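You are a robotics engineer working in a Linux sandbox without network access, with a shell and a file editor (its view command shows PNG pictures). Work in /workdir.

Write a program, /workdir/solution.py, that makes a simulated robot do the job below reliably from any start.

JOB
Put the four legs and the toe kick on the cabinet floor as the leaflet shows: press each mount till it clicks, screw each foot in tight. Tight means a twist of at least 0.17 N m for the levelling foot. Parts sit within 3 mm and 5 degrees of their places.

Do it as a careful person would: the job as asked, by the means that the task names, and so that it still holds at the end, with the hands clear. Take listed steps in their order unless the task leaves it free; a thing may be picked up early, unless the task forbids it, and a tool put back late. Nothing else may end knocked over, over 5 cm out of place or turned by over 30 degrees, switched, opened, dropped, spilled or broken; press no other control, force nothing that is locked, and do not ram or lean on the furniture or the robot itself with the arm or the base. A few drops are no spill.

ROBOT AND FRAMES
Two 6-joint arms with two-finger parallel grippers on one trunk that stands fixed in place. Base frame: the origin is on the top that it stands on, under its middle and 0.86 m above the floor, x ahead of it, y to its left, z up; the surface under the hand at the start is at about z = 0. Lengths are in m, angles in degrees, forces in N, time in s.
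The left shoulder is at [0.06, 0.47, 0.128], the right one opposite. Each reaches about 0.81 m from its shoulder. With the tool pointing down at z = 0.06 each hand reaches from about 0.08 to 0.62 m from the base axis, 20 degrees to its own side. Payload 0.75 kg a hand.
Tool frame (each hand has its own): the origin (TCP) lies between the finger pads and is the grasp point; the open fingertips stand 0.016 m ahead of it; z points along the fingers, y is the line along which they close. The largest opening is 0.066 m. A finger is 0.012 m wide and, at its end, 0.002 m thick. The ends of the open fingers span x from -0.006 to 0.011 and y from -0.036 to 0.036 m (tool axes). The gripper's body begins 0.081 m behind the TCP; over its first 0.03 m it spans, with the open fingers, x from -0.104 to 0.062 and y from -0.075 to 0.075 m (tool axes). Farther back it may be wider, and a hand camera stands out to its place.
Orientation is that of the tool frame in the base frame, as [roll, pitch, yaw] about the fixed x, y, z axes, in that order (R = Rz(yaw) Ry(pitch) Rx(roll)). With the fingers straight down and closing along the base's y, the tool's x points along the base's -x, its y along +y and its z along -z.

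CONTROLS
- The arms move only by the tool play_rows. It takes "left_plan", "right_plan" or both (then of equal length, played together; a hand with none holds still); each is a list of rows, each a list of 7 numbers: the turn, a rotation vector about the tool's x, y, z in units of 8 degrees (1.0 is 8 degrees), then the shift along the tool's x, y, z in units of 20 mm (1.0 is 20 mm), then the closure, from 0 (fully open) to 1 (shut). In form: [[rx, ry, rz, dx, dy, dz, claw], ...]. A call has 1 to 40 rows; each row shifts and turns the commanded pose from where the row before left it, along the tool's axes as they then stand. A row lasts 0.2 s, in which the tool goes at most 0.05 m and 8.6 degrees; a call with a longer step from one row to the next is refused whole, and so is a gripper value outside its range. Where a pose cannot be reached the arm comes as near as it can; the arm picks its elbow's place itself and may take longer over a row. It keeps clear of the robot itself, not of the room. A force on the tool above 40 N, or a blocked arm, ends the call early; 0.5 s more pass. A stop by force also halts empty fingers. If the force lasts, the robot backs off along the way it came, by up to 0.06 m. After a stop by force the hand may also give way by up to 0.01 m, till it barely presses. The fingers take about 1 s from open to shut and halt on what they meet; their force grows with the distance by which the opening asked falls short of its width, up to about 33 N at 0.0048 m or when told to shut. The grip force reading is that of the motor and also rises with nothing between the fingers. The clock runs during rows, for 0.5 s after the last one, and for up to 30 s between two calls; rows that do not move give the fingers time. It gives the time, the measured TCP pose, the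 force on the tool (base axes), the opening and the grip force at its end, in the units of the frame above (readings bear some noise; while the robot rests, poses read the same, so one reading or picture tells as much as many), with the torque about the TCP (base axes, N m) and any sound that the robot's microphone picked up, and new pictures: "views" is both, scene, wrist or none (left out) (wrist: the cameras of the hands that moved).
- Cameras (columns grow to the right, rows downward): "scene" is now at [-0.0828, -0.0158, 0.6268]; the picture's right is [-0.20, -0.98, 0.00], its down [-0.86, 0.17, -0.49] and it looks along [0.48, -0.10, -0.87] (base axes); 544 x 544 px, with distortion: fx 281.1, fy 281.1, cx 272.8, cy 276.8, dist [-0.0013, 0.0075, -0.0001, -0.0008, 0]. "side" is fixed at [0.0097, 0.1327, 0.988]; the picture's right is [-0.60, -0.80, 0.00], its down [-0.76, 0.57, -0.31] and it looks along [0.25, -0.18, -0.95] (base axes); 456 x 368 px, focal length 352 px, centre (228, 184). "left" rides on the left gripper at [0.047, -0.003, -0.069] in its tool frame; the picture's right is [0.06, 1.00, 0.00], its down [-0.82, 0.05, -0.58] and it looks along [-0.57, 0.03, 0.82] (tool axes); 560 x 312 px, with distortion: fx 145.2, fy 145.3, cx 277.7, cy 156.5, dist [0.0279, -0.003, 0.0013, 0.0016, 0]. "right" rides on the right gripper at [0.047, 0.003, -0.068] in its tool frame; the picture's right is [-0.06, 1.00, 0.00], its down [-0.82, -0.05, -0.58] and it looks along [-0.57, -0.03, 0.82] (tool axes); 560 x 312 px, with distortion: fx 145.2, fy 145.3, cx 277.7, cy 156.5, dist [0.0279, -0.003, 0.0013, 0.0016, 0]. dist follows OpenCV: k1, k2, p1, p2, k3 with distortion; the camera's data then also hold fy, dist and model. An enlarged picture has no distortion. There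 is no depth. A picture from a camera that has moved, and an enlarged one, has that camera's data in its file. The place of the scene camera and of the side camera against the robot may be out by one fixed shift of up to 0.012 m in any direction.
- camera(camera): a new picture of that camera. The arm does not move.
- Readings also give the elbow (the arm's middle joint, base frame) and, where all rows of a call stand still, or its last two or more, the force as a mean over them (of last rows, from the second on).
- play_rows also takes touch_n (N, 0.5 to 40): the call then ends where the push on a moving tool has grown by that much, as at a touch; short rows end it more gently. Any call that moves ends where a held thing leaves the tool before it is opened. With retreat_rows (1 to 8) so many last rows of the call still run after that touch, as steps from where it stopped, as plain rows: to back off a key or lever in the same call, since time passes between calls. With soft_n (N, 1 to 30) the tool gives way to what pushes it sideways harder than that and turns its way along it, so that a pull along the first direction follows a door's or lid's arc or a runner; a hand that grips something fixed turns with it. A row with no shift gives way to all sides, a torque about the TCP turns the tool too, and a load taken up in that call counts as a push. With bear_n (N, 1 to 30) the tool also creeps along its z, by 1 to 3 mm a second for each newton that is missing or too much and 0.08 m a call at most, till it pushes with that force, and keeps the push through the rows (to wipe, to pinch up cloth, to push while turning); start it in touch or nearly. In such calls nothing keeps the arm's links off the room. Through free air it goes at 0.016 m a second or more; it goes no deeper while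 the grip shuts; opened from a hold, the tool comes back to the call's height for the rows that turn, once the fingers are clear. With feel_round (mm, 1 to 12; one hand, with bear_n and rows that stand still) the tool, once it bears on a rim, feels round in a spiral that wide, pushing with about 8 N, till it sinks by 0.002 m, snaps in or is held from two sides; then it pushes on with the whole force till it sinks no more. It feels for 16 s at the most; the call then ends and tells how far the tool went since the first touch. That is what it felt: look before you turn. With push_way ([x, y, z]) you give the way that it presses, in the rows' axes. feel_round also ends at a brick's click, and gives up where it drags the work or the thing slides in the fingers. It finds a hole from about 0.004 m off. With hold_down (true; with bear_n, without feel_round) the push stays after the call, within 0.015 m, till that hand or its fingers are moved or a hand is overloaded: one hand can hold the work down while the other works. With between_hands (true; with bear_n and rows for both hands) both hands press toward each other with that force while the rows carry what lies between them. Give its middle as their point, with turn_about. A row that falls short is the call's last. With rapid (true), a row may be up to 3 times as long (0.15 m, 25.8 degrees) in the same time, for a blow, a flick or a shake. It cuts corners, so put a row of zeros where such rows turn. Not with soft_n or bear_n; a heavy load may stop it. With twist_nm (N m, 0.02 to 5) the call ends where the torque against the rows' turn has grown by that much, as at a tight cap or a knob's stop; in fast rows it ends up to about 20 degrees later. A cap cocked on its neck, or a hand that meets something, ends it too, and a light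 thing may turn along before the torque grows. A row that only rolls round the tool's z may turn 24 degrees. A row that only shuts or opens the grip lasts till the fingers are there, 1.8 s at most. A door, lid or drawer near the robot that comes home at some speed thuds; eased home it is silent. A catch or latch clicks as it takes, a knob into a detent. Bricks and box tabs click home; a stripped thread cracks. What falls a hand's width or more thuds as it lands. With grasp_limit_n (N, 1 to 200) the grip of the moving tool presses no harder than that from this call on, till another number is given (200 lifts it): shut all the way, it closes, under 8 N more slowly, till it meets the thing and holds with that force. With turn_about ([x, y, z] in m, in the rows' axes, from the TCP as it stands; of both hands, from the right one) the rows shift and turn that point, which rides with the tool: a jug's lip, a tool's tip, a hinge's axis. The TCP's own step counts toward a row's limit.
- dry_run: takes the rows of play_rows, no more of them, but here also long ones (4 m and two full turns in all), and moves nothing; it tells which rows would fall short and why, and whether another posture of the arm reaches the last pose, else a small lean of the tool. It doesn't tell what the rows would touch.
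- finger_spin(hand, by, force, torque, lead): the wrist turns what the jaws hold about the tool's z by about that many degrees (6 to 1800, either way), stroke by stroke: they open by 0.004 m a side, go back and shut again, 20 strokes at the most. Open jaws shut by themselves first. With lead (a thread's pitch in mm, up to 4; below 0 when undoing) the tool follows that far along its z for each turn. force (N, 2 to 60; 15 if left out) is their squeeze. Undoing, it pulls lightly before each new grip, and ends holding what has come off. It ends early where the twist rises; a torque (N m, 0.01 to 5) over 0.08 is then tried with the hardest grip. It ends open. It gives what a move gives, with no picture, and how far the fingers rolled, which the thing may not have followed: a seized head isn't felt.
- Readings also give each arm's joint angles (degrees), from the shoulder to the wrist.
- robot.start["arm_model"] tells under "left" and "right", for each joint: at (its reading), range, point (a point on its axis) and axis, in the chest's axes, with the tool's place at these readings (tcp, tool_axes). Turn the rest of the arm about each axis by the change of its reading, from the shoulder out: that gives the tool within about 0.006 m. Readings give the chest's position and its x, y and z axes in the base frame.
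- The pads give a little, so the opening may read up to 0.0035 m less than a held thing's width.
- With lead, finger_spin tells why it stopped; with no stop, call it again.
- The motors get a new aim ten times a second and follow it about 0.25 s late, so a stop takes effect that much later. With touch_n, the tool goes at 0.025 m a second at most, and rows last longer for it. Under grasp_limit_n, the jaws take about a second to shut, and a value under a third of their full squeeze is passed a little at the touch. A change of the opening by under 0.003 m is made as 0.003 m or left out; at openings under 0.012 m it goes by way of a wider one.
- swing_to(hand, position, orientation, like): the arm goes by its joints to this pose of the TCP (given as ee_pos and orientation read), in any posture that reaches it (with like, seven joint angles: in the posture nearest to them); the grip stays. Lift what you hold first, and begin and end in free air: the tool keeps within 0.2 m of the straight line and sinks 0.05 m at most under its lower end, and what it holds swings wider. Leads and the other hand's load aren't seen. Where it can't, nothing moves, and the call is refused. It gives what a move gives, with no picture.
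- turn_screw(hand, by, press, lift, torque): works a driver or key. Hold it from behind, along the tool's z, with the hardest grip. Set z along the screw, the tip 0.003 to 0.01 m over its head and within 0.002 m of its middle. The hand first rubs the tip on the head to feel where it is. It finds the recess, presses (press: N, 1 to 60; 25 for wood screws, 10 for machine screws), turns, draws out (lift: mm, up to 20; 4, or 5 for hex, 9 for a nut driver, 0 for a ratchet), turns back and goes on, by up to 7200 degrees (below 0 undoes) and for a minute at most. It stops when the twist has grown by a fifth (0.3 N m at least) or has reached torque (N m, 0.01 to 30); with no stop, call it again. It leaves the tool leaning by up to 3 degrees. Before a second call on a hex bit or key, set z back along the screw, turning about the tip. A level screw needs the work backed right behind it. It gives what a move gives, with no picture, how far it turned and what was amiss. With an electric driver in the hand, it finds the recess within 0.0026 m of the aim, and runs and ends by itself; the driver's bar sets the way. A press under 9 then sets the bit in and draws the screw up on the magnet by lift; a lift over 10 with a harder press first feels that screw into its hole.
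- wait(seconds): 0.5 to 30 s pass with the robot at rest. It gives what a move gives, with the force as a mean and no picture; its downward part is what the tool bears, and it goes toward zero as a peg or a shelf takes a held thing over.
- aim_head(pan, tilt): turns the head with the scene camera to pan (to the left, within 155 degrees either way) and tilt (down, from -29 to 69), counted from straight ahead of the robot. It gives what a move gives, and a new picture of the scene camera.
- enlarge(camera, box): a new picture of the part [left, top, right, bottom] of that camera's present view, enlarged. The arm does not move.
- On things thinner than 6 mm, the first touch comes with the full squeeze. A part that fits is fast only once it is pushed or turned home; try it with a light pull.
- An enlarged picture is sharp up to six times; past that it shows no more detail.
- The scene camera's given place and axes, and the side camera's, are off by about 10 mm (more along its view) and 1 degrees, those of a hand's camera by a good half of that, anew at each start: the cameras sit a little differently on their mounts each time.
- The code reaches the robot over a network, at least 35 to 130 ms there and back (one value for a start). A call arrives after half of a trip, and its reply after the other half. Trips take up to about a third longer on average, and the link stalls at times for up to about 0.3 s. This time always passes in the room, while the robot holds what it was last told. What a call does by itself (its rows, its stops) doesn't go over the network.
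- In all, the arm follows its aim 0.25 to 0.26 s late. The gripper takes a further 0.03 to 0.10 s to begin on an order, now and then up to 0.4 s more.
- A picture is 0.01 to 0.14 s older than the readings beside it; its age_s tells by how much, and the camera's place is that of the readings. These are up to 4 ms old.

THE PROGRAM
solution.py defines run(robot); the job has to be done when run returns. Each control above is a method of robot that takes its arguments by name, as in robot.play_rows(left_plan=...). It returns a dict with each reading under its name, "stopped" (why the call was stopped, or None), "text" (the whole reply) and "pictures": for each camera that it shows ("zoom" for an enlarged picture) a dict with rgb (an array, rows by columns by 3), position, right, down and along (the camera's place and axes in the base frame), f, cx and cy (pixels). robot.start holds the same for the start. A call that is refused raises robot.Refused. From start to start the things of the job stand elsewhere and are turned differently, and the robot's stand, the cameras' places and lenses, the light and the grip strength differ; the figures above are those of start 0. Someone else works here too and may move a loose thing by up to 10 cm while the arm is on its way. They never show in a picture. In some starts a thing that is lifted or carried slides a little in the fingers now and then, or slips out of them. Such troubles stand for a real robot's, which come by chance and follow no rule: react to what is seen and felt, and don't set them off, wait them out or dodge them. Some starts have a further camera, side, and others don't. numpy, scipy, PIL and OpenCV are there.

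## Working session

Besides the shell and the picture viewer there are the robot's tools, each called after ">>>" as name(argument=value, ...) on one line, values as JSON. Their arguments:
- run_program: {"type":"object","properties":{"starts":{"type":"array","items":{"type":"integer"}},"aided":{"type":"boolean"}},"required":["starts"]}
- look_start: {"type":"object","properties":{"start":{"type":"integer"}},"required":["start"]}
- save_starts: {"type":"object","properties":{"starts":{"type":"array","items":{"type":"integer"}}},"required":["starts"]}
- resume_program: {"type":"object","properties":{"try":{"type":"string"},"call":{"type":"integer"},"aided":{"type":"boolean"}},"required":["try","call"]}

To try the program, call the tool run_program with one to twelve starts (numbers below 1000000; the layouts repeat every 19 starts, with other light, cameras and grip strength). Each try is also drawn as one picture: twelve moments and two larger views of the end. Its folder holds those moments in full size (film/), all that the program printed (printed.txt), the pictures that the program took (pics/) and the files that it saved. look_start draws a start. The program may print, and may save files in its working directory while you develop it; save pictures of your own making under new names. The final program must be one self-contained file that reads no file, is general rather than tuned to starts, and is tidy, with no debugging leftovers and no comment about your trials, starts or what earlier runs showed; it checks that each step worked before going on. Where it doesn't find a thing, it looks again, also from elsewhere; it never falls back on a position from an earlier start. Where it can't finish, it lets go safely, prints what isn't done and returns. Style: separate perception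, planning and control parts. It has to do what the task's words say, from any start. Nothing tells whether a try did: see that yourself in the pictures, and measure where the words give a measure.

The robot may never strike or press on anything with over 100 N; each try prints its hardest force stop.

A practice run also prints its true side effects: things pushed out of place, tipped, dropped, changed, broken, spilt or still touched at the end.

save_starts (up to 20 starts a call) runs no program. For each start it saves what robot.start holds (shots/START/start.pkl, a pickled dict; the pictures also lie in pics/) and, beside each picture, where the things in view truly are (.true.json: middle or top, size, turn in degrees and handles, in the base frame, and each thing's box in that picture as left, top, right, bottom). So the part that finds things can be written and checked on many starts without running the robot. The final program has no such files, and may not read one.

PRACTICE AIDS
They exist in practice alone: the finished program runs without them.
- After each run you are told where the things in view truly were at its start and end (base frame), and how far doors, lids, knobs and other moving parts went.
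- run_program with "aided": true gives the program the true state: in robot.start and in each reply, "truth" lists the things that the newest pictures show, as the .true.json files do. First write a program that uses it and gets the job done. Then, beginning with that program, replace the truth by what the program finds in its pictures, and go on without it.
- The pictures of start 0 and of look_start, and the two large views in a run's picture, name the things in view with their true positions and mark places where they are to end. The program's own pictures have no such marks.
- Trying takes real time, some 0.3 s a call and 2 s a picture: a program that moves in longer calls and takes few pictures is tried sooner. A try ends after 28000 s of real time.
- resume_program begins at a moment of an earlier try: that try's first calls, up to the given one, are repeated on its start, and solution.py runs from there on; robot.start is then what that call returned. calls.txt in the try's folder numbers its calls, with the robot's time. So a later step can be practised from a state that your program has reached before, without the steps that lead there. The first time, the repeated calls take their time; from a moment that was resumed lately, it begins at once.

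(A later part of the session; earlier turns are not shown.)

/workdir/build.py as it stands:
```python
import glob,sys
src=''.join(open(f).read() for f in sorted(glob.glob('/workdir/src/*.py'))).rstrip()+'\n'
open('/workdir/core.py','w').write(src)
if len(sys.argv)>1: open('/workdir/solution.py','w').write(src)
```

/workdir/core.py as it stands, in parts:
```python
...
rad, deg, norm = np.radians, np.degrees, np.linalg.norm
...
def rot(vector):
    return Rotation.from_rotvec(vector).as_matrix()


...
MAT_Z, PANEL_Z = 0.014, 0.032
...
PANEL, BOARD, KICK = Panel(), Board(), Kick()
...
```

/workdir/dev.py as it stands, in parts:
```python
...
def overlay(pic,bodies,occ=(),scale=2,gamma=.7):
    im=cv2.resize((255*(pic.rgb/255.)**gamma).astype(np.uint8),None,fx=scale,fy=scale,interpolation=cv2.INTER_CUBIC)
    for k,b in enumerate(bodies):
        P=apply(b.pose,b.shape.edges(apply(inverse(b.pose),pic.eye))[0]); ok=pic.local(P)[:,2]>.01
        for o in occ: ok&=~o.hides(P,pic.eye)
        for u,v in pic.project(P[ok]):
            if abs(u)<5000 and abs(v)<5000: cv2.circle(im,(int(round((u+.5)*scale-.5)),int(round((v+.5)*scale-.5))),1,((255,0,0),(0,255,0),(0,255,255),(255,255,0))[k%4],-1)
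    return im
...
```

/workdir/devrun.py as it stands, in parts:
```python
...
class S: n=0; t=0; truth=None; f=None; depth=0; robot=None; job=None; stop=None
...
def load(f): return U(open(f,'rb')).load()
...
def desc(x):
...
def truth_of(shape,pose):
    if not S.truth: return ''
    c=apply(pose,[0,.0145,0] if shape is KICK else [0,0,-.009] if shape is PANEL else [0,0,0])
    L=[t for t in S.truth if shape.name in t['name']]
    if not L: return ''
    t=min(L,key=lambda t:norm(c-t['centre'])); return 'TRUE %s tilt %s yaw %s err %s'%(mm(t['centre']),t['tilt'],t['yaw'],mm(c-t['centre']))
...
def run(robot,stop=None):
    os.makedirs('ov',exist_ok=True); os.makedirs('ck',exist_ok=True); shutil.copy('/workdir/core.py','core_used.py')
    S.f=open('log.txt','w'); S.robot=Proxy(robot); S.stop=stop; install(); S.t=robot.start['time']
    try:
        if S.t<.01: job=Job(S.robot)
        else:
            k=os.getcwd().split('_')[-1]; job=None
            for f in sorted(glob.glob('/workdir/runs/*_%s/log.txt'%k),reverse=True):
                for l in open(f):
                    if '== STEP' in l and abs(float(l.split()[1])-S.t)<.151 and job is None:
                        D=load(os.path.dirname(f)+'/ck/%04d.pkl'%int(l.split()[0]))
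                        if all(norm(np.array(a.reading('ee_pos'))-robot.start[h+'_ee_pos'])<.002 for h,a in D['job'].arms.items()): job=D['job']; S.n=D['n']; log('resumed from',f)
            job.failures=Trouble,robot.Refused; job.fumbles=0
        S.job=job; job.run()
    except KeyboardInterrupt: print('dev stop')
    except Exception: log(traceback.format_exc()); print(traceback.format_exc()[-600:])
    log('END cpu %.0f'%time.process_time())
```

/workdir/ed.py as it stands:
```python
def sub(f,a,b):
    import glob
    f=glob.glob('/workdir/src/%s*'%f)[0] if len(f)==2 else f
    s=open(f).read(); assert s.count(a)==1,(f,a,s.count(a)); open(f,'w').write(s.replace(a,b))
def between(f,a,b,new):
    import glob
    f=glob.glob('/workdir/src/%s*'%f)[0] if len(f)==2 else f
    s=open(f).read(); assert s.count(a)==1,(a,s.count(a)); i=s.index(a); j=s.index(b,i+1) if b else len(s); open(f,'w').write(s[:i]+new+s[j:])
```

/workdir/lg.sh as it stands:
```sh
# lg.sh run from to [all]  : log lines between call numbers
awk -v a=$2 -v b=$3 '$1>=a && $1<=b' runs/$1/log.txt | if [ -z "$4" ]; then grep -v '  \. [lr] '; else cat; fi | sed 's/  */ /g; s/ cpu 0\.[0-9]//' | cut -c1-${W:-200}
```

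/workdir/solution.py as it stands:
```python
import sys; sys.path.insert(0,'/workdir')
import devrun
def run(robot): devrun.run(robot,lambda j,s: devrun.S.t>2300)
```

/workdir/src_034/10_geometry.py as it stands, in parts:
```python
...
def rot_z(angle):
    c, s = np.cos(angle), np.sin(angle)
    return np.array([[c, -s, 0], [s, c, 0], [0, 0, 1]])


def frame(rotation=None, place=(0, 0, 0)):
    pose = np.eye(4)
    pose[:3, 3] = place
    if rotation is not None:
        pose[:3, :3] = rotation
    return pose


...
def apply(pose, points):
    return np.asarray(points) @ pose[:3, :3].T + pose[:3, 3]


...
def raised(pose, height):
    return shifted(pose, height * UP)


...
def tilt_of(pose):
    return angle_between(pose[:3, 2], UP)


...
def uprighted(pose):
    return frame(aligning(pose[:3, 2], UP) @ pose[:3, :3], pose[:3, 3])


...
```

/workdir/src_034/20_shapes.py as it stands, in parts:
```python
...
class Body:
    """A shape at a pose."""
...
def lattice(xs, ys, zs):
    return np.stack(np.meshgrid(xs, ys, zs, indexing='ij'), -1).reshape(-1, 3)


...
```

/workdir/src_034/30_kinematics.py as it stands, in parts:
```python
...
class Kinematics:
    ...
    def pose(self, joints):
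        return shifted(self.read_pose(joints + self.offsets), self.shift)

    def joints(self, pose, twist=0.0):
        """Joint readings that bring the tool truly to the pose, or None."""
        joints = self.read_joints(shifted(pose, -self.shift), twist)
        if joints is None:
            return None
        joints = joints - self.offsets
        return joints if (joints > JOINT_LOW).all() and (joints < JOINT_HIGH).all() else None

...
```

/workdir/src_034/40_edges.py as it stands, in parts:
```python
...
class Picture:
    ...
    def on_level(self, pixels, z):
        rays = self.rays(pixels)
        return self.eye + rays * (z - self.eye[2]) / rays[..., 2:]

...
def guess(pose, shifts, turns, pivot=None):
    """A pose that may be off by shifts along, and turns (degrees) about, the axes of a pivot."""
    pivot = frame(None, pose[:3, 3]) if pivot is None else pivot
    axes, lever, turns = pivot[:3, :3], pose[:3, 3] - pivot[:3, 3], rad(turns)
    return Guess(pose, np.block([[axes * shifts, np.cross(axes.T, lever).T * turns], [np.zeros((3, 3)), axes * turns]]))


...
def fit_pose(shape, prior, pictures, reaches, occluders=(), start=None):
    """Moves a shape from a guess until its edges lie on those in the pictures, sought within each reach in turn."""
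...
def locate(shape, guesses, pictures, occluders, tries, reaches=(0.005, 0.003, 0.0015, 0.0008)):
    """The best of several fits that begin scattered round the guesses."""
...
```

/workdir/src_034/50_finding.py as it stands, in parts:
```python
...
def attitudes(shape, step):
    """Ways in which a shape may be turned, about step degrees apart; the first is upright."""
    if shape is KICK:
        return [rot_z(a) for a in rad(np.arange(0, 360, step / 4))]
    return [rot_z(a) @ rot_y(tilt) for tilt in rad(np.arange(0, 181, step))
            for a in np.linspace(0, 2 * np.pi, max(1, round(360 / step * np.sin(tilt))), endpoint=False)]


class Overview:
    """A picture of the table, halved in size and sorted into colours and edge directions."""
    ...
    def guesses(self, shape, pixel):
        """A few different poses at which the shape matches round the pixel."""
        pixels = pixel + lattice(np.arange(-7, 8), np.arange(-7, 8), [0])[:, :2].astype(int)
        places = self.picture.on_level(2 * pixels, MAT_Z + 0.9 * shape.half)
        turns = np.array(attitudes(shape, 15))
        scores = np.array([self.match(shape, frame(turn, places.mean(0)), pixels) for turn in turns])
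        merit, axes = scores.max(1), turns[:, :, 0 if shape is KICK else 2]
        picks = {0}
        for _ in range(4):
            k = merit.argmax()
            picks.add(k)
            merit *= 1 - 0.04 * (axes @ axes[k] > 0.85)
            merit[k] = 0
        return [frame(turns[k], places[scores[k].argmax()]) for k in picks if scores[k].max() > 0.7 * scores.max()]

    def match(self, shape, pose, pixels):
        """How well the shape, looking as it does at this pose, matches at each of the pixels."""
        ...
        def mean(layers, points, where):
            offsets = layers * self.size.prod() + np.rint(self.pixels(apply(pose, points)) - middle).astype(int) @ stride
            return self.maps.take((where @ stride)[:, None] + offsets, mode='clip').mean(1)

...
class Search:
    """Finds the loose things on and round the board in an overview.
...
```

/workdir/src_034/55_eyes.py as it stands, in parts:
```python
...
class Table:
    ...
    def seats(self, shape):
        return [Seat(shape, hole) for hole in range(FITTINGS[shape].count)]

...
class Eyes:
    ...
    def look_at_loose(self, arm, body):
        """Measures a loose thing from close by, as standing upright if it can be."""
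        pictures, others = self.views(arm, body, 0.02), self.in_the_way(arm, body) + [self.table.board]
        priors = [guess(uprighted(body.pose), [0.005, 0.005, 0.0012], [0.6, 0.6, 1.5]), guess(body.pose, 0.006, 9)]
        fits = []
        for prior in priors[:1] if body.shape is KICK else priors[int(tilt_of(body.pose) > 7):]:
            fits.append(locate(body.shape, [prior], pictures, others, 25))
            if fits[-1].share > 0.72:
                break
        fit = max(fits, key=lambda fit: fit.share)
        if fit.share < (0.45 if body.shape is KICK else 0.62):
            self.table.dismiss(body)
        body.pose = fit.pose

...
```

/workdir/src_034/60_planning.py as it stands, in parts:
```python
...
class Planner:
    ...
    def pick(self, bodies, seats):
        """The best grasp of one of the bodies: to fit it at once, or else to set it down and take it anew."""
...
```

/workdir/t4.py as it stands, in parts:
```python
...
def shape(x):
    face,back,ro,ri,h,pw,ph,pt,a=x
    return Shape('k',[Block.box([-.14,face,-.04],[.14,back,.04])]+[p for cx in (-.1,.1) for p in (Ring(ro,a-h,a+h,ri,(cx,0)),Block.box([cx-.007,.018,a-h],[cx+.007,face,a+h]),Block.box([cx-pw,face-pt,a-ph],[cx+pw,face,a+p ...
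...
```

View /workdir/runs/034_start25/ov/0445_survey.jpg

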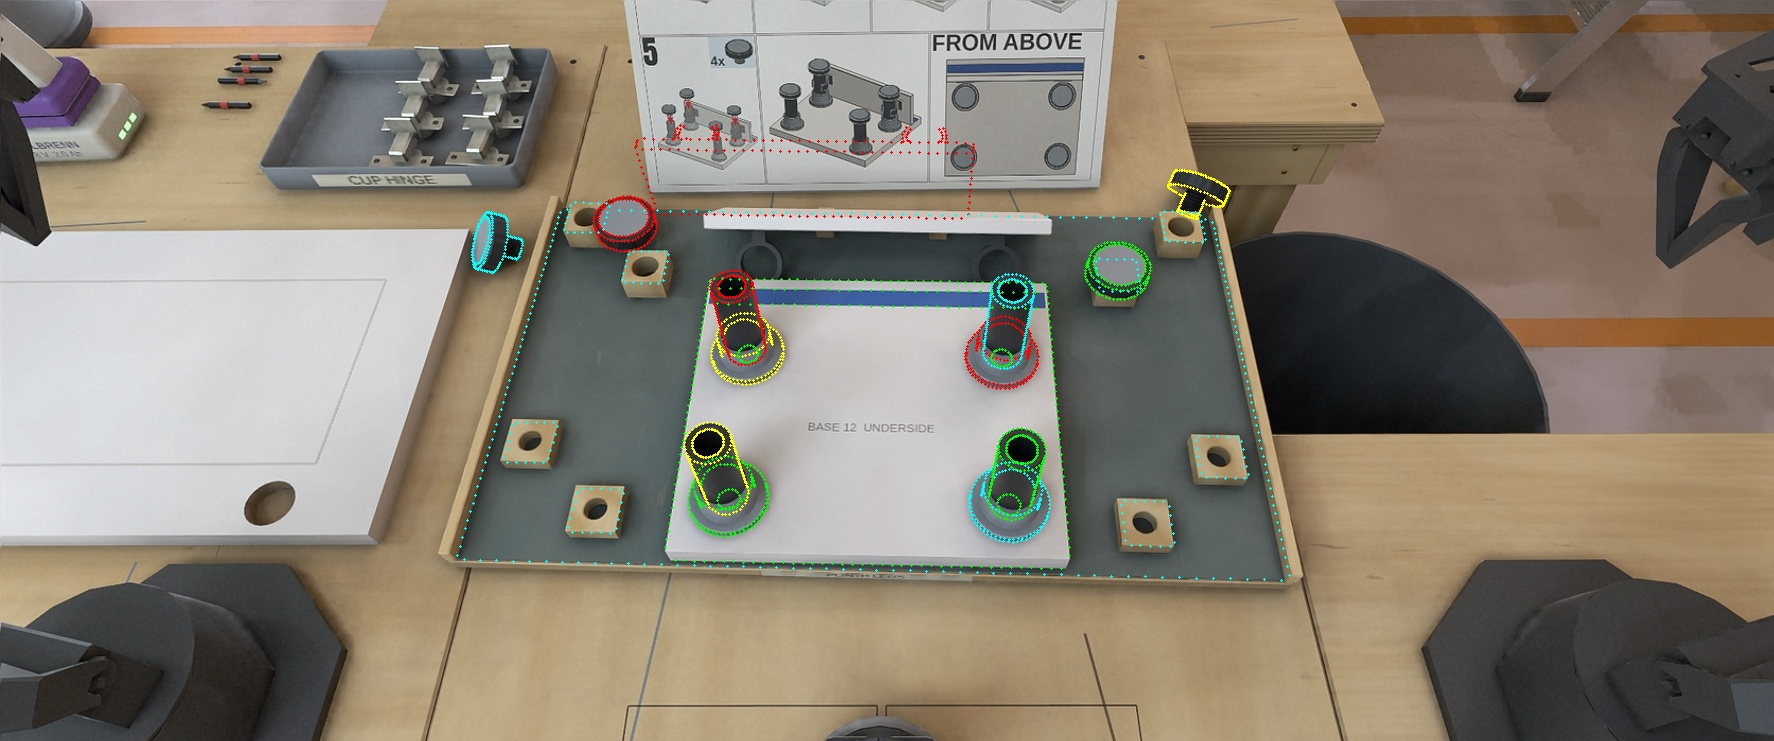

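```bash
cd /workdir && export OMP_NUM_THREADS=1 && cat > e3.py <<'EOF'
from ed import *
sub('50',"""        return [rot_z(a) for a in rad(np.arange(0, 360, step / 4))]""",
"""        return [rot_z(a) @ rot([tilt, 0, 0]) for tilt in rad([0, 45, -90]) for a in rad(np.arange(0, 360, step / 4))]""")
sub('55',"""        priors = [guess(uprighted(body.pose), [0.005, 0.005, 0.0012], [0.6, 0.6, 1.5]), guess(body.pose, 0.006, 9)]
        fits = []
        for prior in priors[:1] if body.shape is KICK else priors[int(tilt_of(body.pose) > 7):]:
""","""        upright, leaning = guess(uprighted(body.pose), [0.005, 0.005, 0.0012], [0.6, 0.6, 1.5]), guess(body.pose, 0.006, 9)
        fits = []
        for prior in [leaning] if tilt_of(body.pose) > 7 else [upright] if body.shape is KICK else [upright, leaning]:
""")
EOF
python e3.py && python build.py && cat > t26.py <<'EOF'
import sys,time,devrun,dev
from devrun import *
D=load(sys.argv[1]); S.truth=D['truth']; t=D['table']
t0=time.process_time(); ov=Overview(D['picture']); s=Search(ov,t); f=s.run(D['expected'] if len(sys.argv)<3 else [])
print('cpu %.1f'%(time.process_time()-t0))
for b in f: print(desc(b),'q %.2f'%getattr(b,'quality',-1),truth_of(b.shape,b.pose))
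cv2.imwrite('view/a.png',overlay(s.picture,f,scale=1,gamma=.8)[100:450,500:1300,::-1])
EOF
python t26.py runs/034_start25/ov/0445_survey.pkl; cat all8.sh
```

```text
cpu 17.2
foot@[446. 228.  31.]/4° q 0.80 TRUE [457. 223.  31.] tilt 4 yaw -14.0 err [-11.3   4.8  -0.4]
foot@[ 390. -189.   30.]/1° q 0.71 TRUE [ 401. -194.   32.] tilt 0 yaw -92.0 err [-10.5   4.7  -1.8]
foot@[440. 343.  18.]/50° q 0.55 TRUE [453. 338.  17.] tilt 50 yaw -4.0 err [-12.5   4.6   1.3]
toe kick@[400.   6.  35.]/46° q 0.63 TRUE [433.   4.  35.] tilt 46 yaw -92.0 err [-22.5   1.9  10.3]
foot@[ 479. -271.   30.]/54° q 0.40 TRUE [ 506. -283.   17.] tilt 50 yaw 16.0 err [-26.9  11.7  13.4]
export OMP_NUM_THREADS=1; python build.py && (python t8.py 0 1 2 3 4 5 6 7 8 > a1.txt & python t8.py 9 10 11 12 13 14 15 16 17 18 > a2.txt; wait; cat a1.txt a2.txt)
```

```bash
cd /workdir && export OMP_NUM_THREADS=1 && cat >> t26.py <<'EOF'
for b in f:
    if b.shape is KICK:
        fit=fit_pose(KICK,guess(b.pose,.02,17),[s.picture],(.003,.003,.002,.0015),s.known); print(fit.share,fit.count,mm(fit.pose[:3,3]),tilt_of(fit.pose),truth_of(KICK,fit.pose), 'low',apply(fit.pose,KICK.points)[:,2].min())
        fit=locate(KICK,[guess(b.pose,.008,9)],[s.picture],s.known,20) if 0 else core.locate(KICK,[guess(b.pose,.008,9)],[s.picture],s.known,20); print(fit.share,fit.count,mm(fit.pose[:3,3]),tilt_of(fit.pose),truth_of(KICK,fit.pose), 'low',apply(fit.pose,KICK.points)[:,2].min())
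        im=overlay(s.picture,[Body(KICK,fit.pose)],scale=1,gamma=.8)[150:330,660:1100,::-1]; im2=overlay(s.picture,[],scale=1,gamma=.6)[150:330,660:1100,::-1]
        cv2.imwrite('view/a.png',cv2.resize(np.r_[im,im2],None,fx=3,fy=3,interpolation=cv2.INTER_CUBIC))
EOF
python t26.py runs/034_start25/ov/0445_survey.pkl
```

```text
cpu 17.9
foot@[446. 228.  31.]/4° q 0.80 TRUE [457. 223.  31.] tilt 4 yaw -14.0 err [-11.3   4.8  -0.4]
foot@[ 390. -189.   30.]/1° q 0.71 TRUE [ 401. -194.   32.] tilt 0 yaw -92.0 err [-10.5   4.7  -1.8]
foot@[440. 343.  18.]/50° q 0.55 TRUE [453. 338.  17.] tilt 50 yaw -4.0 err [-12.5   4.6   1.3]
toe kick@[400.   6.  35.]/46° q 0.63 TRUE [433.   4.  35.] tilt 46 yaw -92.0 err [-22.5   1.9  10.3]
foot@[ 479. -271.   30.]/54° q 0.40 TRUE [ 506. -283.   17.] tilt 50 yaw 16.0 err [-26.9  11.7  13.4]
0.7702431259092505 172.95331310126076 [400.5   6.2  35.4] 46.37734285684498 TRUE [433.   4.  35.] tilt 46 yaw -92.0 err [-22.5   1.9  10.9] low 0.029016658267404596
0.6945962311654975 155.97383645961594 [400.6   6.1  35.3] 46.369145200289935 TRUE [433.   4.  35.] tilt 46 yaw -92.0 err [-22.4   1.8  10.8] low 0.029038133453839626
```

View /workdir/view/a.png

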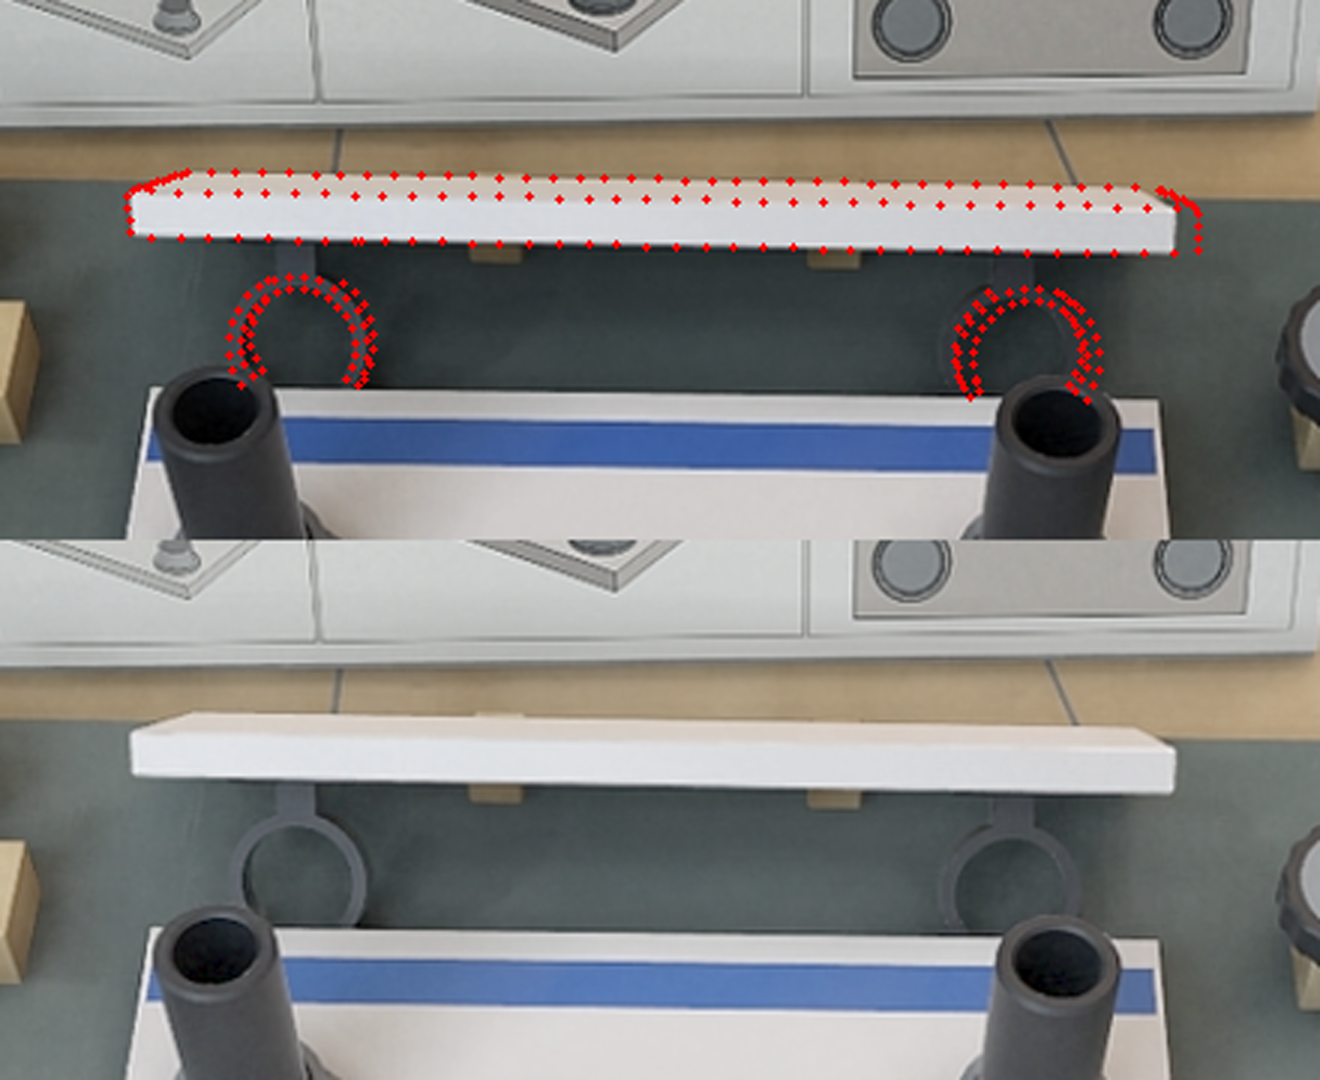

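```bash
cd /workdir && export OMP_NUM_THREADS=1 && cat > e4.py <<'EOF'
from ed import *
sub('50',"""        \"\"\"A few different poses at which the shape matches round the pixel.\"\"\"
        pixels = pixel + lattice(np.arange(-7, 8), np.arange(-7, 8), [0])[:, :2].astype(int)
        places = self.picture.on_level(2 * pixels, MAT_Z + 0.9 * shape.half)
        turns = np.array(attitudes(shape, 15))
        scores = np.array([self.match(shape, frame(turn, places.mean(0)), pixels) for turn in turns])
""","""        \"\"\"A few different poses, level with the mat, at which the shape matches round the pixel.\"\"\"
        pixels = pixel + lattice(np.arange(-7, 8), np.arange(-7, 8), [0])[:, :2].astype(int)
        turns = np.array(attitudes(shape, 15))
        levels = MAT_Z - (shape.points @ turns[:, 2].T).min(0)
        scores = np.array([self.match(shape, frame(turn, self.picture.on_level(2 * pixel, level)), pixels)
                           for turn, level in zip(turns, levels)])
""")
sub('50',"""        return [frame(turns[k], places[scores[k].argmax()]) for k in picks if scores[k].max() > 0.7 * scores.max()]
""","""        return [frame(turns[k], self.picture.on_level(2 * pixels[scores[k].argmax()], levels[k]))
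                for k in picks if scores[k].max() > 0.7 * scores.max()]
""")
EOF
python e4.py && python build.py && python t26.py runs/034_start25/ov/0445_survey.pkl; cat a1.txt a2.txt > a_old.txt; sh all8.sh > a_new.txt; cat a_old.txt | cut -c1-220; echo; cat a_new.txt | cut -c1-220
```

```text
cpu 16.5
foot@[446. 228.  31.]/4° q 0.80 TRUE [457. 223.  31.] tilt 4 yaw -14.0 err [-11.3   4.8  -0.4]
foot@[ 390. -189.   30.]/1° q 0.71 TRUE [ 401. -194.   32.] tilt 0 yaw -92.0 err [-10.5   4.7  -1.8]
foot@[440. 343.  18.]/50° q 0.55 TRUE [453. 338.  17.] tilt 50 yaw -4.0 err [-12.5   4.6   1.3]
toe kick@[406.   9.  25.]/42° q 0.59 TRUE [433.   4.  35.] tilt 46 yaw -92.0 err [-16.4   4.6  -0.2]
foot@[380. -90.  57.]/88° q 0.38 TRUE [ 401. -194.   32.] tilt 0 yaw -92.0 err [-21.  103.8  25.1]
0.7087729761070711 158.75050705881694 [407.6   9.   22.9] 42.257782234369145 TRUE [433.   4.  35.] tilt 46 yaw -92.0 err [-14.7   4.7  -2.4] low 0.012196761177788302
0.6554637127782503 147.352425553302 [407.    8.8  23.5] 42.26162212073275 TRUE [433.   4.  35.] tilt 46 yaw -92.0 err [-15.3   4.5  -1.7] low 0.011310482581774547
16 [160. 178.  16.] OK   f:l13.6/50°(6.4s) DOWN85° f:l8.3/5°(5.8s) DOWN50° f:l2.5/22°(1.1s) >3/30° Sl330  cpu 50
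11 [493.  83.  30.] OK   f:l14.1/50°(3.9s) DOWN85° f:l7.9/5°(5.6s) DOWN50° f:l3.1/14°(1.1s) >3/40° Sl330  cpu 47
7 [ 180. -208.   16.] OK   f:l14.7/50°(3.5s) DOWN85° f:l5.5/35°(3.0s) >3/50° Sl330  cpu 26
7 [606. 306.  16.] OK   f:l14.7/50°(2.2s) DOWN85° f:l8.3/20°(5.2s) DOWN50° f:l3.4/0°(1.3s) >3/50° Sl330  cpu 38
16 [359. 274.  30.] OK   f:l13.8/50°(3.9s) DOWN85° f:l8.3/5°(6.2s) DOWN50° f:l2.5/22°(0.9s) >3/30° Sl330  cpu 44
11 [271. 101.  48.] OK   f:l13.7/50°(4.8s) DOWN85° f:l7.9/5°(5.5s) DOWN50° f:l3.1/14°(1.1s) >3/40° Sl330  cpu 50
15 [ 262. -103.   48.] OK   f:r14.4/50°(5.6s) DOWN85° f:r8.0/15°(6.5s) DOWN50° f:r3.6/14°(1.7s) >3/40° Sl330  cpu 64
11 [480. 230.  30.] OK   f:l13.6/50°(3.7s) DOWN85° f:l7.9/5°(6.7s) DOWN50° f:l3.1/14°(1.3s) >3/40° Sl330  cpu 53
15 [312. 140.  30.] OK   f:l13.8/50°(6.0s) DOWN85° f:l8.4/5°(8.7s) DOWN50° f:l2.9/10°(1.8s) >3/40° Sl330  cpu 69
16 [168. -17.  16.] OK   f:l17.3/50°(4.8s) DOWN85° f:l8.3/5°(6.2s) DOWN50° f:l2.5/22°(1.0s) >3/30° Sl330  cpu 52
7 [305. -29.  50.] OK   f:l5.4/22°(2.3s) >3/50° Sl330  cpu 10
11 [293.  88.  50.] OK   f:l4.6/11°(2.0s) >3/50° Sl330  cpu 8
16 [279.  12.  50.] OK   f:l2.3/20°(1.4s) >3/30° Sl330  cpu 5
15 [ 291. -216.   32.] OK   f:r4.3/11°(1.6s) >3/50° Sl330  cpu 6
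0 [237. -97.  50.] OK   f:r2.9/10°(1.6s) >3/30° Sl330  cpu 6
15 [ 341. -268.   32.] OK   f:r2.4/20°(0.6s) >3/30° Sl330  cpu 3
7 [437. 267.  32.] OK   f:l2.9/31°(0.7s) >3/20° Sl330  cpu 4
15 [474.  72.  32.] OK   f:r6.9/32°(3.5s) >3/40° Sl330  cpu 14
16 [ 498. -145.   32.] OK   f:r4.0/0°(0.2s) >3/50° Sl330  cpu 1
2 [540. 178.  32.] OK   f:l5.1/11°(0.3s) >3/50° Sl330  cpu 1

0 t 18.7 13 minq 0.63 panel share 0.97
1 t 18.1 13 minq 0.60 panel share 0.97
2 t 17.3 13 minq 0.62 panel share 0.97
3 t 18.1 13 minq 0.51 panel share 0.97
4 t 17.4 13 minq 0.55 panel share 0.97
5 t 14.0 13 minq 0.61 panel share 0.96
6 t 17.2 13 minq 0.40 panel share 0.98
     foot q 0.40 [0.506, -0.282, 0.017] 50 [-14.   5.  12.] dtilt 2
7 t 12.3 13 minq 0.62 panel share 0.93
8 t 19.9 13 minq 0.52 panel share 0.97
9 t 19.5 13 minq 0.50 panel share 0.98
     tube q 0.50 [0.584, 0.24, 0.042] 41 [-13.  -3.   9.] dtilt 8
10 t 19.0 13 minq 0.47 panel share 0.96
11 t 16.3 13 minq 0.55 panel share 0.97
12 t 15.8 13 minq 0.57 panel share 0.98
     foot q 0.57 [0.512, -0.252, 0.022] 67 [-7.  1.  7.] dtilt -3
13 t 24.6 13 minq 0.35 panel share 0.97
     foot q 0.35 [0.419, 0.207, 0.032] 0 [ 0. -0. -1.] dtilt 9
14 t 16.8 13 minq 0.56 panel share 0.97
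15 t 17.8 13 minq 0.51 panel share 0.98
16 t 18.0 13 minq 0.49 panel share 0.98
     mount q 0.58 [0.22, 0.36, 0.024] 38 [-3. -6.  6.] dtilt -7
17 t 15.4 13 minq 0.56 panel share 0.96
18 t 13.9 13 minq 0.58 panel share 0.97
```

```bash
cd /workdir && export OMP_NUM_THREADS=1 && cat > t27.py <<'EOF'
import sys,time,devrun,dev
from devrun import *
j=load('runs/034_start25/ck/0445.pkl')['job']; t=j.table
k=[b for b in t.loose if b.shape is KICK][0]; t.loose.remove(k)
j.planner.failed=[]
for yaw in (-92,-110,-70,88,0,180):
  for xy in ((.41,.009),(.43,.06),(.45,-.03)):
    pose=frame(rot_z(rad(yaw))@rot([rad(45),0,0]),[*xy,0]); pose=raised(pose,MAT_Z-apply(pose,KICK.points)[:,2].min())
    b=Body(KICK,pose); t.loose.append(b); t0=time.process_time()
    m=j.planner.pick([b],t.seats(KICK)); print(yaw,xy,desc(m),'cpu %.1f'%(time.process_time()-t0), deg(j.arms[m.side].model.joints(m.pose)) if m.side else '')
    t.loose.remove(b)
EOF
python t27.py
```

```text
-92 (0.41, 0.009) Move(3.1 right [410.1   7.1  72.6]/45°/-84 34 [toe kick@[410.   9.  20.]/45° toe kick@[ 4. 37. 37.]/169°]) cpu 0.1 [ 62.8  34.5  80.2 -49.2  44.3   1.8]
-92 (0.43, 0.06) Move(2.9 right [430.1  58.1  72.6]/45°/-84 34 [toe kick@[430.  60.  20.]/45° toe kick@[ 4. 37. 37.]/169°]) cpu 0.1 [ 63.3  45.7  59.4 -43.   51.   -7.3]
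-92 (0.45, -0.03) Move(2.9 left [450.2 -28.1  72.6]/45°/80 34 [toe kick@[450. -30.  20.]/45° toe kick@[  4. -37.  37.]/169°]) cpu 0.1 [-61.7  43.   65.9  47.9  43.6   8.4]
-110 (0.41, 0.009) Move(3.0 right [409.5   7.2  72.6]/45°/-102 34 [toe kick@[410.   9.  20.]/45° toe kick@[ 4. 37. 37.]/169°]) cpu 0.1 [ 65.2  42.2  65.9 -46.5  63.1  10.4]
-110 (0.43, 0.06) Move(4.7 right [429.1  54.5  71.6]/52°/-87 34 [toe kick@[430.  60.  20.]/45° toe kick@[13. 37. 34.]/149°]) cpu 0.1 [ 63.   41.1  71.7 -55.8  39.3  17.7]
-110 (0.45, -0.03) Move(3.0 left [450.8 -28.2  72.6]/45°/62 34 [toe kick@[450. -30.  20.]/45° toe kick@[  4. -37.  37.]/169°]) cpu 0.1 [-57.6  37.9  75.2  38.6  26.6  29.7]
-70 (0.41, 0.009) Move(3.0 left [409.5  10.8  72.6]/45°/102 34 [toe kick@[410.   9.  20.]/45° toe kick@[  4. -37.  37.]/169°]) cpu 0.1 [-66.9  41.7  68.4  51.8  62.1 -13.7]
-70 (0.43, 0.06) Move(2.7 right [430.8  58.2  72.6]/45°/-62 34 [toe kick@[430.  60.  20.]/45° toe kick@[ 4. 37. 37.]/169°]) cpu 0.1 [ 58.6  38.4  73.  -34.5  29.3 -29.7]
-70 (0.45, -0.03) Move(4.5 left [449.2 -26.3  72.2]/48°/95 34 [toe kick@[450. -30.  20.]/45° toe kick@[  9. -37.  35.]/159°]) cpu 0.1 [-63.8  46.   61.5  52.8  51.6 -10.4]
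88 (0.41, 0.009) Move(9.4 left [408.4  16.1  70.9]/57°/-61 34 [toe kick@[410.   9.  20.]/45° toe kick@[-17. -37.  31.]/139°]) cpu 1.4 [ -36.4   55.9   47.6  -54.7   86.2 -133.3]
88 (0.43, 0.06) Move(9.3 left [428.4  67.1  70.9]/57°/-61 34 [toe kick@[430.  60.  20.]/45° toe kick@[-17. -37.  31.]/139°]) cpu 1.4 [ -31.    52.7   53.8  -53.4   88.8 -127.9]
88 (0.45, -0.03) Move(inf None None None None) cpu 1.3 
0 (0.41, 0.009) Move(3.9 right [411.9   9.1  72.6]/45°/-172 34 [toe kick@[410.   9.  20.]/45° toe kick@[ -4. -37.  37.]/169°]) cpu 0.0 [39.3 39.4 71.3 53.  55.8 10.6]
0 (0.43, 0.06) Move(3.8 right [431.9  60.1  72.6]/45°/-172 34 [toe kick@[430.  60.  20.]/45° toe kick@[ -4. -37.  37.]/169°]) cpu 0.0 [42.  51.  49.3 48.2 60.8 21.5]
0 (0.45, -0.03) Move(4.4 right [451.9 -29.9  72.6]/45°/-172 34 [toe kick@[450. -30.  20.]/45° toe kick@[ -4. -37.  37.]/169°]) cpu 0.0 [33.3 41.1 68.  52.3 61.1  7.7]
180 (0.41, 0.009) Move(3.7 left [411.9   8.9  72.6]/45°/172 34 [toe kick@[410.   9.  20.]/45° toe kick@[-4. 37. 37.]/169°]) cpu 0.0 [-40.7  38.7  73.9 -49.   54.3 -11.1]
180 (0.43, 0.06) Move(3.4 left [431.9  59.9  72.6]/45°/172 34 [toe kick@[430.  60.  20.]/45° toe kick@[-4. 37. 37.]/169°]) cpu 0.0 [-34.6  35.9  79.  -49.9  57.2  -4.9]
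180 (0.45, -0.03) Move(3.5 left [450.  -30.   72.7]/45°/180 34 [toe kick@[450. -30.  20.]/45° toe kick@[-0. 37. 37.]/179°]) cpu 0.0 [-43.4  44.1  63.4 -42.3  46.1 -20.2]
```

```bash
cd /workdir && grep -n "work_loose\|STEP foot\|TROUBLE" runs/034_start37/log.txt | awk '$2>600' | sed 's/  */ /g' | cut -c1-150 | tail -50
```

```text
943: 603 792.4 == STEP foot home 9 placed 9
980: 627 815.5 == STEP foot home 9 placed 10
1112: 715 945.8 == STEP foot home 10 placed 10
1129: 725 967.9 work_loose right foot@[ 534. -166. 31.]/0° 
1134: 728 971.0 == STEP foot home 10 placed 10
1176: 757 1001.8 == STEP foot home 10 placed 11
1272: 821 1105.4 == STEP foot home 11 placed 11
1287: 829 1118.6 work_loose right foot@[549. -95. 32.]/0° 
1292: 832 1121.6 == STEP foot home 11 placed 11
1328: 855 1144.1 == STEP foot home 11 placed 12
1487: 962 1300.4 == STEP foot home 12 placed 12
1507: 974 1329.9 work_loose left foot@[518. 375. 30.]/0° 
1523: 983 1345.0 !! TROUBLE the foot is not in the fingers
1544: 995 1352.7 == STEP foot home 12 placed 12
1560:1004 1370.3 work_loose left foot@[512. 378. 31.]/0° 
1576:1013 1385.4 !! TROUBLE the foot is not in the fingers
1597:1025 1393.1 == STEP foot home 12 placed 12
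1618:1038 1417.3 work_loose left foot@[504. 382. 34.]/0° 
1629:1044 1427.5 !! TROUBLE the foot is not in the fingers
1650:1056 1435.4 == STEP foot home 12 placed 12
1671:1068 1455.5 work_loose left foot@[498. 384. 33.]/4° 
1688:1078 1471.7 !! TROUBLE the foot is not in the fingers
1709:1090 1479.2 == STEP foot home 12 placed 12
1715:1092 1487.4 !! TROUBLE the foot is not where it seemed to be
1736:1104 1495.6 == STEP foot home 12 placed 12
1760:1118 1522.5 work_loose left foot@[499. 384. 37.]/0° 
1771:1124 1532.6 !! TROUBLE the foot is not in the fingers
1792:1136 1540.9 == STEP foot home 12 placed 12
1801:1140 1569.3 !! TROUBLE the foot is not where it seemed to be
1822:1152 1580.2 == STEP foot home 12 placed 12
1841:1162 1613.5 work_loose left foot@[498. 386. 40.]/23° 
1846:1165 1617.0 == STEP foot home 12 placed 12
1883:1189 1642.7 == STEP foot home 12 placed 13
```

>>> resume_program(try="034_start25", call=445, aided=true)

```text
start 25: the program ran to its end; ended at 535 s after 0 calls; force stops 0; side effects: none; picture: runs/035_start25/film.png
truly, at the start (base frame, m): cabinet floor panel middle [0.279, 0.007, 0.023], turned -92.0 degrees; leg tube middle [0.323, 0.184, 0.054], turned 103.0 degrees; leg tube middle [0.281, -0.172, 0.054], turned -8.0 degrees; leg tube middle [0.388, 0.249, 0.054], turned 139.0 degrees; leg tube middle [0.345, -0.253, 0.054], turned -92.0 degrees; toe kick middle [0.45, 0.002, 0.054], turned -92.0 degrees; leg mount middle [0.224, 0.205, 0.034], turned 82.0 degrees; levelling foot middle [0.457, 0.22, 0.031], turned -14.0 degrees; leg mount middle [0.155, -0.253, 0.034], turned -100.0 degrees; levelling foot middle [0.401, -0.193, 0.032], turned -92.0 degrees; leg mount middle [0.271, 0.291, 0.036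], turned -19.0 degrees; levelling foot middle [0.453, 0.338, 0.017], turned -4.0 degrees; leg mount middle [0.28, -0.257, 0.034], turned 50.0 degrees; levelling foot middle [0.506, -0.283, 0.017], turned 16.0 degrees; plinth legs kit board middle [0.323, 0.006, 0.018], turned -92.0 degrees; plinth legs leaflet middle [0.624, 0.01, 0.133], turned -90.0 degrees
truly, at the end (base frame, m): cabinet floor panel middle [0.278, 0.008, 0.023], turned -91.0 degrees; leg tube middle [0.326, 0.106, 0.078], turned 102.0 degrees; leg tube middle [0.321, -0.093, 0.078], turned -2.0 degrees; leg tube middle [0.201, 0.109, 0.078], turned 107.0 degrees; leg tube middle [0.196, -0.09, 0.078], turned -52.0 degrees; toe kick middle [0.433, 0.004, 0.035], turned -92.0 degrees; leg mount middle [0.201, 0.11, 0.041], turned 72.0 degrees; levelling foot middle [0.457, 0.223, 0.031], turned -14.0 degrees; leg mount middle [0.196, -0.09, 0.041], turned -106.0 degrees; levelling foot middle [0.401, -0.194, 0.032], turned -92.0 degrees; leg mount middle [0.326, 0.107, 0.041], turned -32.0 degrees; levelling foot middle [0.453, 0.338, 0.017], turned -4.0 degrees; leg mount middle [0.321, -0.093, 0.041], turned 68.0 degrees; levelling foot middle [0.506, -0.283, 0.017], turned 16.0 degrees; bored cabinet door middle [0.325, 0.6, 0.01], turned -90.0 degrees; cup hinge middle [0.567, 0.458, 0.022], turned -92.0 degrees
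Traceback (most recent call last):
  File "/workdir/devrun.py", line 127, in run
    job.failures=Trouble,robot.Refused; job.fumbles=0
    ^^^^^^^^^^^^
AttributeError: 'NoneType' object has no attribute 'failures' and no __dict__ for setting new attributes
```

```bash
cd /workdir && sed -n '434,448p' runs/034_start25/calls.txt | cut -c1-150; cat runs/035_start25/log.txt | cut -c1-200; W=170 sh lg.sh 034_start37 974 984 all; W=170 sh lg.sh 034_start37 1004 1014 all;  W=170 sh lg.sh 034_start37 1038 1045 all; W=170 sh lg.sh 034_start37 1068 1079 all; W=170 sh lg.sh 034_start37 1118 1125 all
```

```text
434 526.8 s play_rows
435 528.1 s play_rows
436 533.7 s play_rows
437 534.8 s aim_head
438 534.9 s enlarge
439 534.9 s enlarge
440 535.0 s enlarge
441 535.1 s enlarge
442 535.1 s enlarge
443 535.2 s enlarge
444 535.3 s enlarge
445 535.4 s enlarge
446 562.5 s play_rows
447 562.6 s enlarge
448 562.6 s enlarge
   0  535.4 Traceback (most recent call last):
  File "/workdir/devrun.py", line 127, in run
    job.failures=Trouble,robot.Refused; job.fumbles=0
    ^^^^^^^^^^^^
AttributeError: 'NoneType' object has no attribute 'failures' and no __dict__ for setting new attributes

   0  535.4 END cpu 1
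 974 1329.9 . l 1 [518.5 375.1 51.7] 0.3° q6 31 F [-1.8 0.1 2.1] tz 0.04 gap 50.0 
 974 1329.9 work_loose left foot@[518. 375. 30.]/0° 
 975 1331.1 . l 3 [513.5 377.6 55.5] 2.2° q6 31 F [ -6.9 1.4 -17.8] tz 0.07 gap 50.0 
 975 1331.1 relax 
 976 1332.1 . l 2 [512.8 378.2 52.1] 2.7° q6 31 F [-3.1 -0.3 -3.1] tz 0.04 gap 50.0 
 976 1332.1 push [0.0, 0.0, 17.0] 
 977 1333.7 . l 5 [513. 378. 53.1] 2.8° q6 31 F [ -7.9 0.9 -17.3] tz 0.11 gap 50.0 
 978 1337.3 . l 15 [516.8 378.3 57.6] 1.8° q6 -13 F [ 9.7 -0.4 -12.2] tz -0.02 gap 50.4 
 978 1337.3 relax 
 979 1338.3 . l 2 [516.8 378.3 57.6] 1.9° q6 -14 F [-3.8 -1.1 -1.1] tz 0.33 gap 50.4 
 979 1338.3 push [0.0, 0.0, 17.0] 
 980 1340.0 . l 5 [516.8 378.4 58. ] 2.1° q6 -14 F [ -5.3 1.3 -16.2] tz 0.38 gap 50.4 
 981 1342.2 . l 15 [527.3 378.8 71.5] 0.3° q6 21 F [ 1.1 -0.6 0.2] tz -0.05 gap 0.0 stopped in row 7 (left hand): the held thing left the tool; the commanded pose is now 
 981 1342.2 relax 
 982 1343.2 . l 2 [527.3 378.8 71.5] 0.3° q6 21 F [ 0.3 -0.2 0.1] tz -0.07 gap 0.0 
 982 1343.2 withdraw left [0.0, 0.0, 0.045] 
 983 1345.0 . l 6 [526.6 379.7 113.5] 0.5° q6 21 F [-0.5 0.6 -4.9] tz -0.1 gap 0.0 
 983 1345.0 !! TROUBLE the foot is not in the fingers
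 983 1345.0 back_off 
 983 1345.0 relax 
 984 1346.0 . l 2 [526.9 379.4 113.7] 0.4° q6 21 F [-0.4 0.4 -0.8] tz -0.03 gap 0.0 
 984 1346.0 withdraw left [0.0, 0.0, 0.05] 
1004 1370.3 . l 1 [511.9 378.7 53.4] 0.4° q6 32 F [-4. 0.5 1.5] tz -0.22 gap 49.9 
1004 1370.3 work_loose left foot@[512. 378. 31.]/0° 
1005 1371.5 . l 3 [505.4 382. 53.9] 2.0° q6 32 F [ -4.1 1. -17.7] tz 0.02 gap 49.9 
1005 1371.5 relax 
1006 1372.5 . l 2 [505.4 382. 53.8] 2.0° q6 32 F [ 2.1 -1.4 -2.8] tz -0.02 gap 49.9 
1006 1372.5 push [0.0, 0.0, 17.0] 
1007 1374.2 . l 5 [504. 382.5 54. ] 2.4° q6 32 F [ -1.6 0.4 -17.8] tz -0.15 gap 49.9 
1008 1377.9 . l 15 [506.4 382.5 59.6] 1.9° q6 -11 F [ 6.5 1.5 -9.6] tz -0.36 gap 50.2 
1008 1377.9 relax 
1009 1378.8 . l 2 [506.6 382.7 59.7] 2.1° q6 -12 F [ 0.3 -1.7 -5.7] tz 0.33 gap 50.0 
1009 1378.8 push [0.0, 0.0, 17.0] 
1010 1380.5 . l 5 [506. 383.2 60. ] 2.3° q6 -12 F [ -4.3 0.3 -18.3] tz 0.32 gap 50.0 
1011 1382.6 . l 15 [515. 382.7 74.1] 1.1° q6 19 F [ 1.2 0.3 -1.1] tz -0.08 gap 4.2 stopped in row 6 (left hand): the held thing left the tool; the commanded pose is now t
1011 1382.6 relax 
1012 1383.6 . l 2 [515. 382.7 74.1] 1.1° q6 19 F [1.4 0.2 1.2] tz 0.0 gap 0.0 
1012 1383.6 withdraw left [0.0, 0.0, 0.045] 
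1013 1385.4 . l 6 [513.7 383.4 115.6] 1.1° q6 18 F [ 0.2 0.8 -3.1] tz -0.07 gap 0.0 
1013 1385.4 !! TROUBLE the foot is not in the fingers
1013 1385.4 back_off 
1013 1385.4 relax 
1014 1386.4 . l 2 [515.4 383.4 116.6] 0.8° q6 18 F [ 4.6 -0.5 2.7] tz -0.06 gap 0.0 
1014 1386.4 withdraw left [-0.0, 0.001, 0.05] 
1038 1417.3 . l 1 [506.7 380.4 55.7] 19.4° q6 20 F [ 5.1 -2. 0.4] tz 0.17 gap 50.6 
1038 1417.3 work_loose left foot@[504. 382. 34.]/0° 
1039 1418.5 . l 3 [502.9 382.4 58.2] 20.8° q6 20 F [-11.3 2.3 -18.5] tz 0.24 gap 50.6 
1039 1418.5 relax 
1040 1419.5 . l 2 [502.7 382.5 55.8] 21.1° q6 20 F [-7.1 1.3 -5.5] tz 0.12 gap 50.6 
1040 1419.5 push [0.0, 0.0, 17.0] 
1041 1421.1 . l 5 [500. 383.5 58.4] 22.2° q6 19 F [ -9.5 0.2 -19.3] tz 0.35 gap 50.6 
1042 1424.7 . l 15 [506. 385.7 76.3] 20.2° q6 -13 F [ 3. -0.1 0.5] tz 0.04 gap 0.0 stopped in row 13 (left hand): the held thing left the tool; the commanded pose is now 
1042 1424.7 relax 
1043 1425.7 . l 2 [506. 385.7 76.3] 20.2° q6 -13 F [ 2. -0.2 0.6] tz 0.06 gap 0.0 
1043 1425.7 withdraw left [0.0, 0.0, 0.045] 
1044 1427.5 . l 6 [504.7 385.7 118.6] 20.7° q6 -14 F [-1.1 1.3 -4.4] tz -0.09 gap 0.0 
1044 1427.5 !! TROUBLE the foot is not in the fingers
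1044 1427.5 back_off 
1044 1427.5 relax 
1045 1428.5 . l 2 [504.3 386. 117.2] 20.6° q6 -14 F [10.1 -1.8 1. ] tz -0.09 gap 0.0 
1045 1428.5 withdraw left [0.017, 0.003, 0.047] 
1068 1455.5 . l 1 [493.2 386.5 54.2] 24.4° q6 32 F [ 6.6 -0.9 0.6] tz -0.23 gap 50.4 
1068 1455.5 work_loose left foot@[498. 384. 33.]/4° 
1069 1456.5 . l 2 [493.5 386. 54.7] 19.1° q6 23 F [-11.5 2.5 1.9] tz 0.01 gap 50.4 
1070 1457.7 . l 3 [490.2 387.5 55. ] 17.8° q6 24 F [ 5. -1.1 -19.5] tz 0.29 gap 50.4 
1070 1457.7 relax 
1071 1458.7 . l 2 [489.9 387.7 55. ] 17.7° q6 24 F [-3.8 -0.2 -1.1] tz -0.14 gap 50.4 
1071 1458.7 push [0.0, 0.0, 17.0] 
1072 1460.3 . l 5 [492.8 386.2 56. ] 18.6° q6 24 F [ -9. 1.4 -16.2] tz -0.13 gap 50.4 
1073 1464.0 . l 15 [497.9 384.1 61.6] 19.7° q6 -45 F [-12.1 5.1 -9.9] tz 0.25 gap 50.0 
1073 1464.0 relax 
1074 1465.0 . l 2 [498.3 384.5 61.7] 19.6° q6 -46 F [-6.6 0.1 -0.4] tz 0.29 gap 49.9 
1074 1465.0 push [0.0, 0.0, 17.0] 
1075 1466.6 . l 5 [502.7 383.1 63.6] 21.2° q6 -46 F [ -3.2 -1.5 -14.7] tz 0.61 gap 49.9 
1076 1468.9 . l 15 [512.6 385.7 81.6] 24.1° q6 15 F [ 2.8 -0.2 0.9] tz -0.06 gap 0.0 stopped in row 7 (left hand): the held thing left the tool; the commanded pose is now
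1076 1468.9 relax 
1077 1469.9 . l 2 [512.5 385.7 81.6] 24.0° q6 15 F [ 1.4 -0.7 0.9] tz -0.08 gap 0.0 
1077 1469.9 withdraw left [0.0, 0.0, 0.045] 
1078 1471.7 . l 6 [512.5 388.2 124.3] 23.3° q6 13 F [-0.1 0.5 -3.9] tz -0.07 gap 0.0 
1078 1471.7 !! TROUBLE the foot is not in the fingers
1078 1471.7 back_off 
1078 1471.7 relax 
1079 1472.7 . l 2 [512.2 388.7 124.4] 23.2° q6 12 F [-0.9 0.5 1.4] tz -0.07 gap 0.0 
1079 1472.7 withdraw left [-0.019, 0.006, 0.046] 
1118 1522.5 . l 1 [498.7 384.1 58.8] 0.4° q6 -36 F [ 2.7 -1.4 -0.3] tz 0.0 gap 50.6 
1118 1522.5 work_loose left foot@[499. 384. 37.]/0° 
1119 1523.7 . l 3 [492. 387.7 59.9] 2.3° q6 -36 F [ -6.2 1.9 -15.4] tz 0.14 gap 50.6 
1119 1523.7 relax 
1120 1524.7 . l 2 [492.2 387.8 59. ] 2.2° q6 -37 F [-3.7 0.8 -0.2] tz 0.02 gap 50.6 
1120 1524.7 push [0.0, 0.0, 17.0] 
1121 1526.3 . l 5 [491.7 388. 58.9] 2.4° q6 -37 F [ -2.2 1.6 -13.9] tz 0.22 gap 50.6 
1122 1529.9 . l 15 [488.3 372. 62.2] 3.1° q6 -81 F [ 3.7 -3.3 -12.1] tz -0.33 gap 42.6 
1122 1529.9 relax 
1123 1531.0 . l 2 [488.3 371.3 63.3] 2.7° q6 -81 F [-3.1 0.1 -3.2] tz -0.27 gap 41.8 
1123 1531.0 withdraw left [0.0, 0.0, 0.045] 
1124 1532.6 . l 6 [488.9 367.1 85.4] 2.9° q6 -81 F [ 4.5 -1.1 0.2] tz 0.03 gap 0.0 stopped in row 3 (left hand): the held thing left the tool; the commanded pose is now t
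1124 1532.6 !! TROUBLE the foot is not in the fingers
1124 1532.6 back_off 
1124 1532.6 relax 
1125 1533.6 . l 2 [488.8 367.1 85.4] 2.9° q6 -81 F [ 4.1 -1.6 1. ] tz 0.01 gap 0.0 
1125 1533.6 withdraw left [0.001, 0.002, 0.05] 
```

```bash
cd /workdir && sed -i 's/abs(float(l.split()\[1\])-S.t)<.151/-.16<S.t-float(l.split()[1])<.9/' devrun.py && export OMP_NUM_THREADS=1 && python pp.py 034_start37 962 1005 2 1.5
```

```text
7
```

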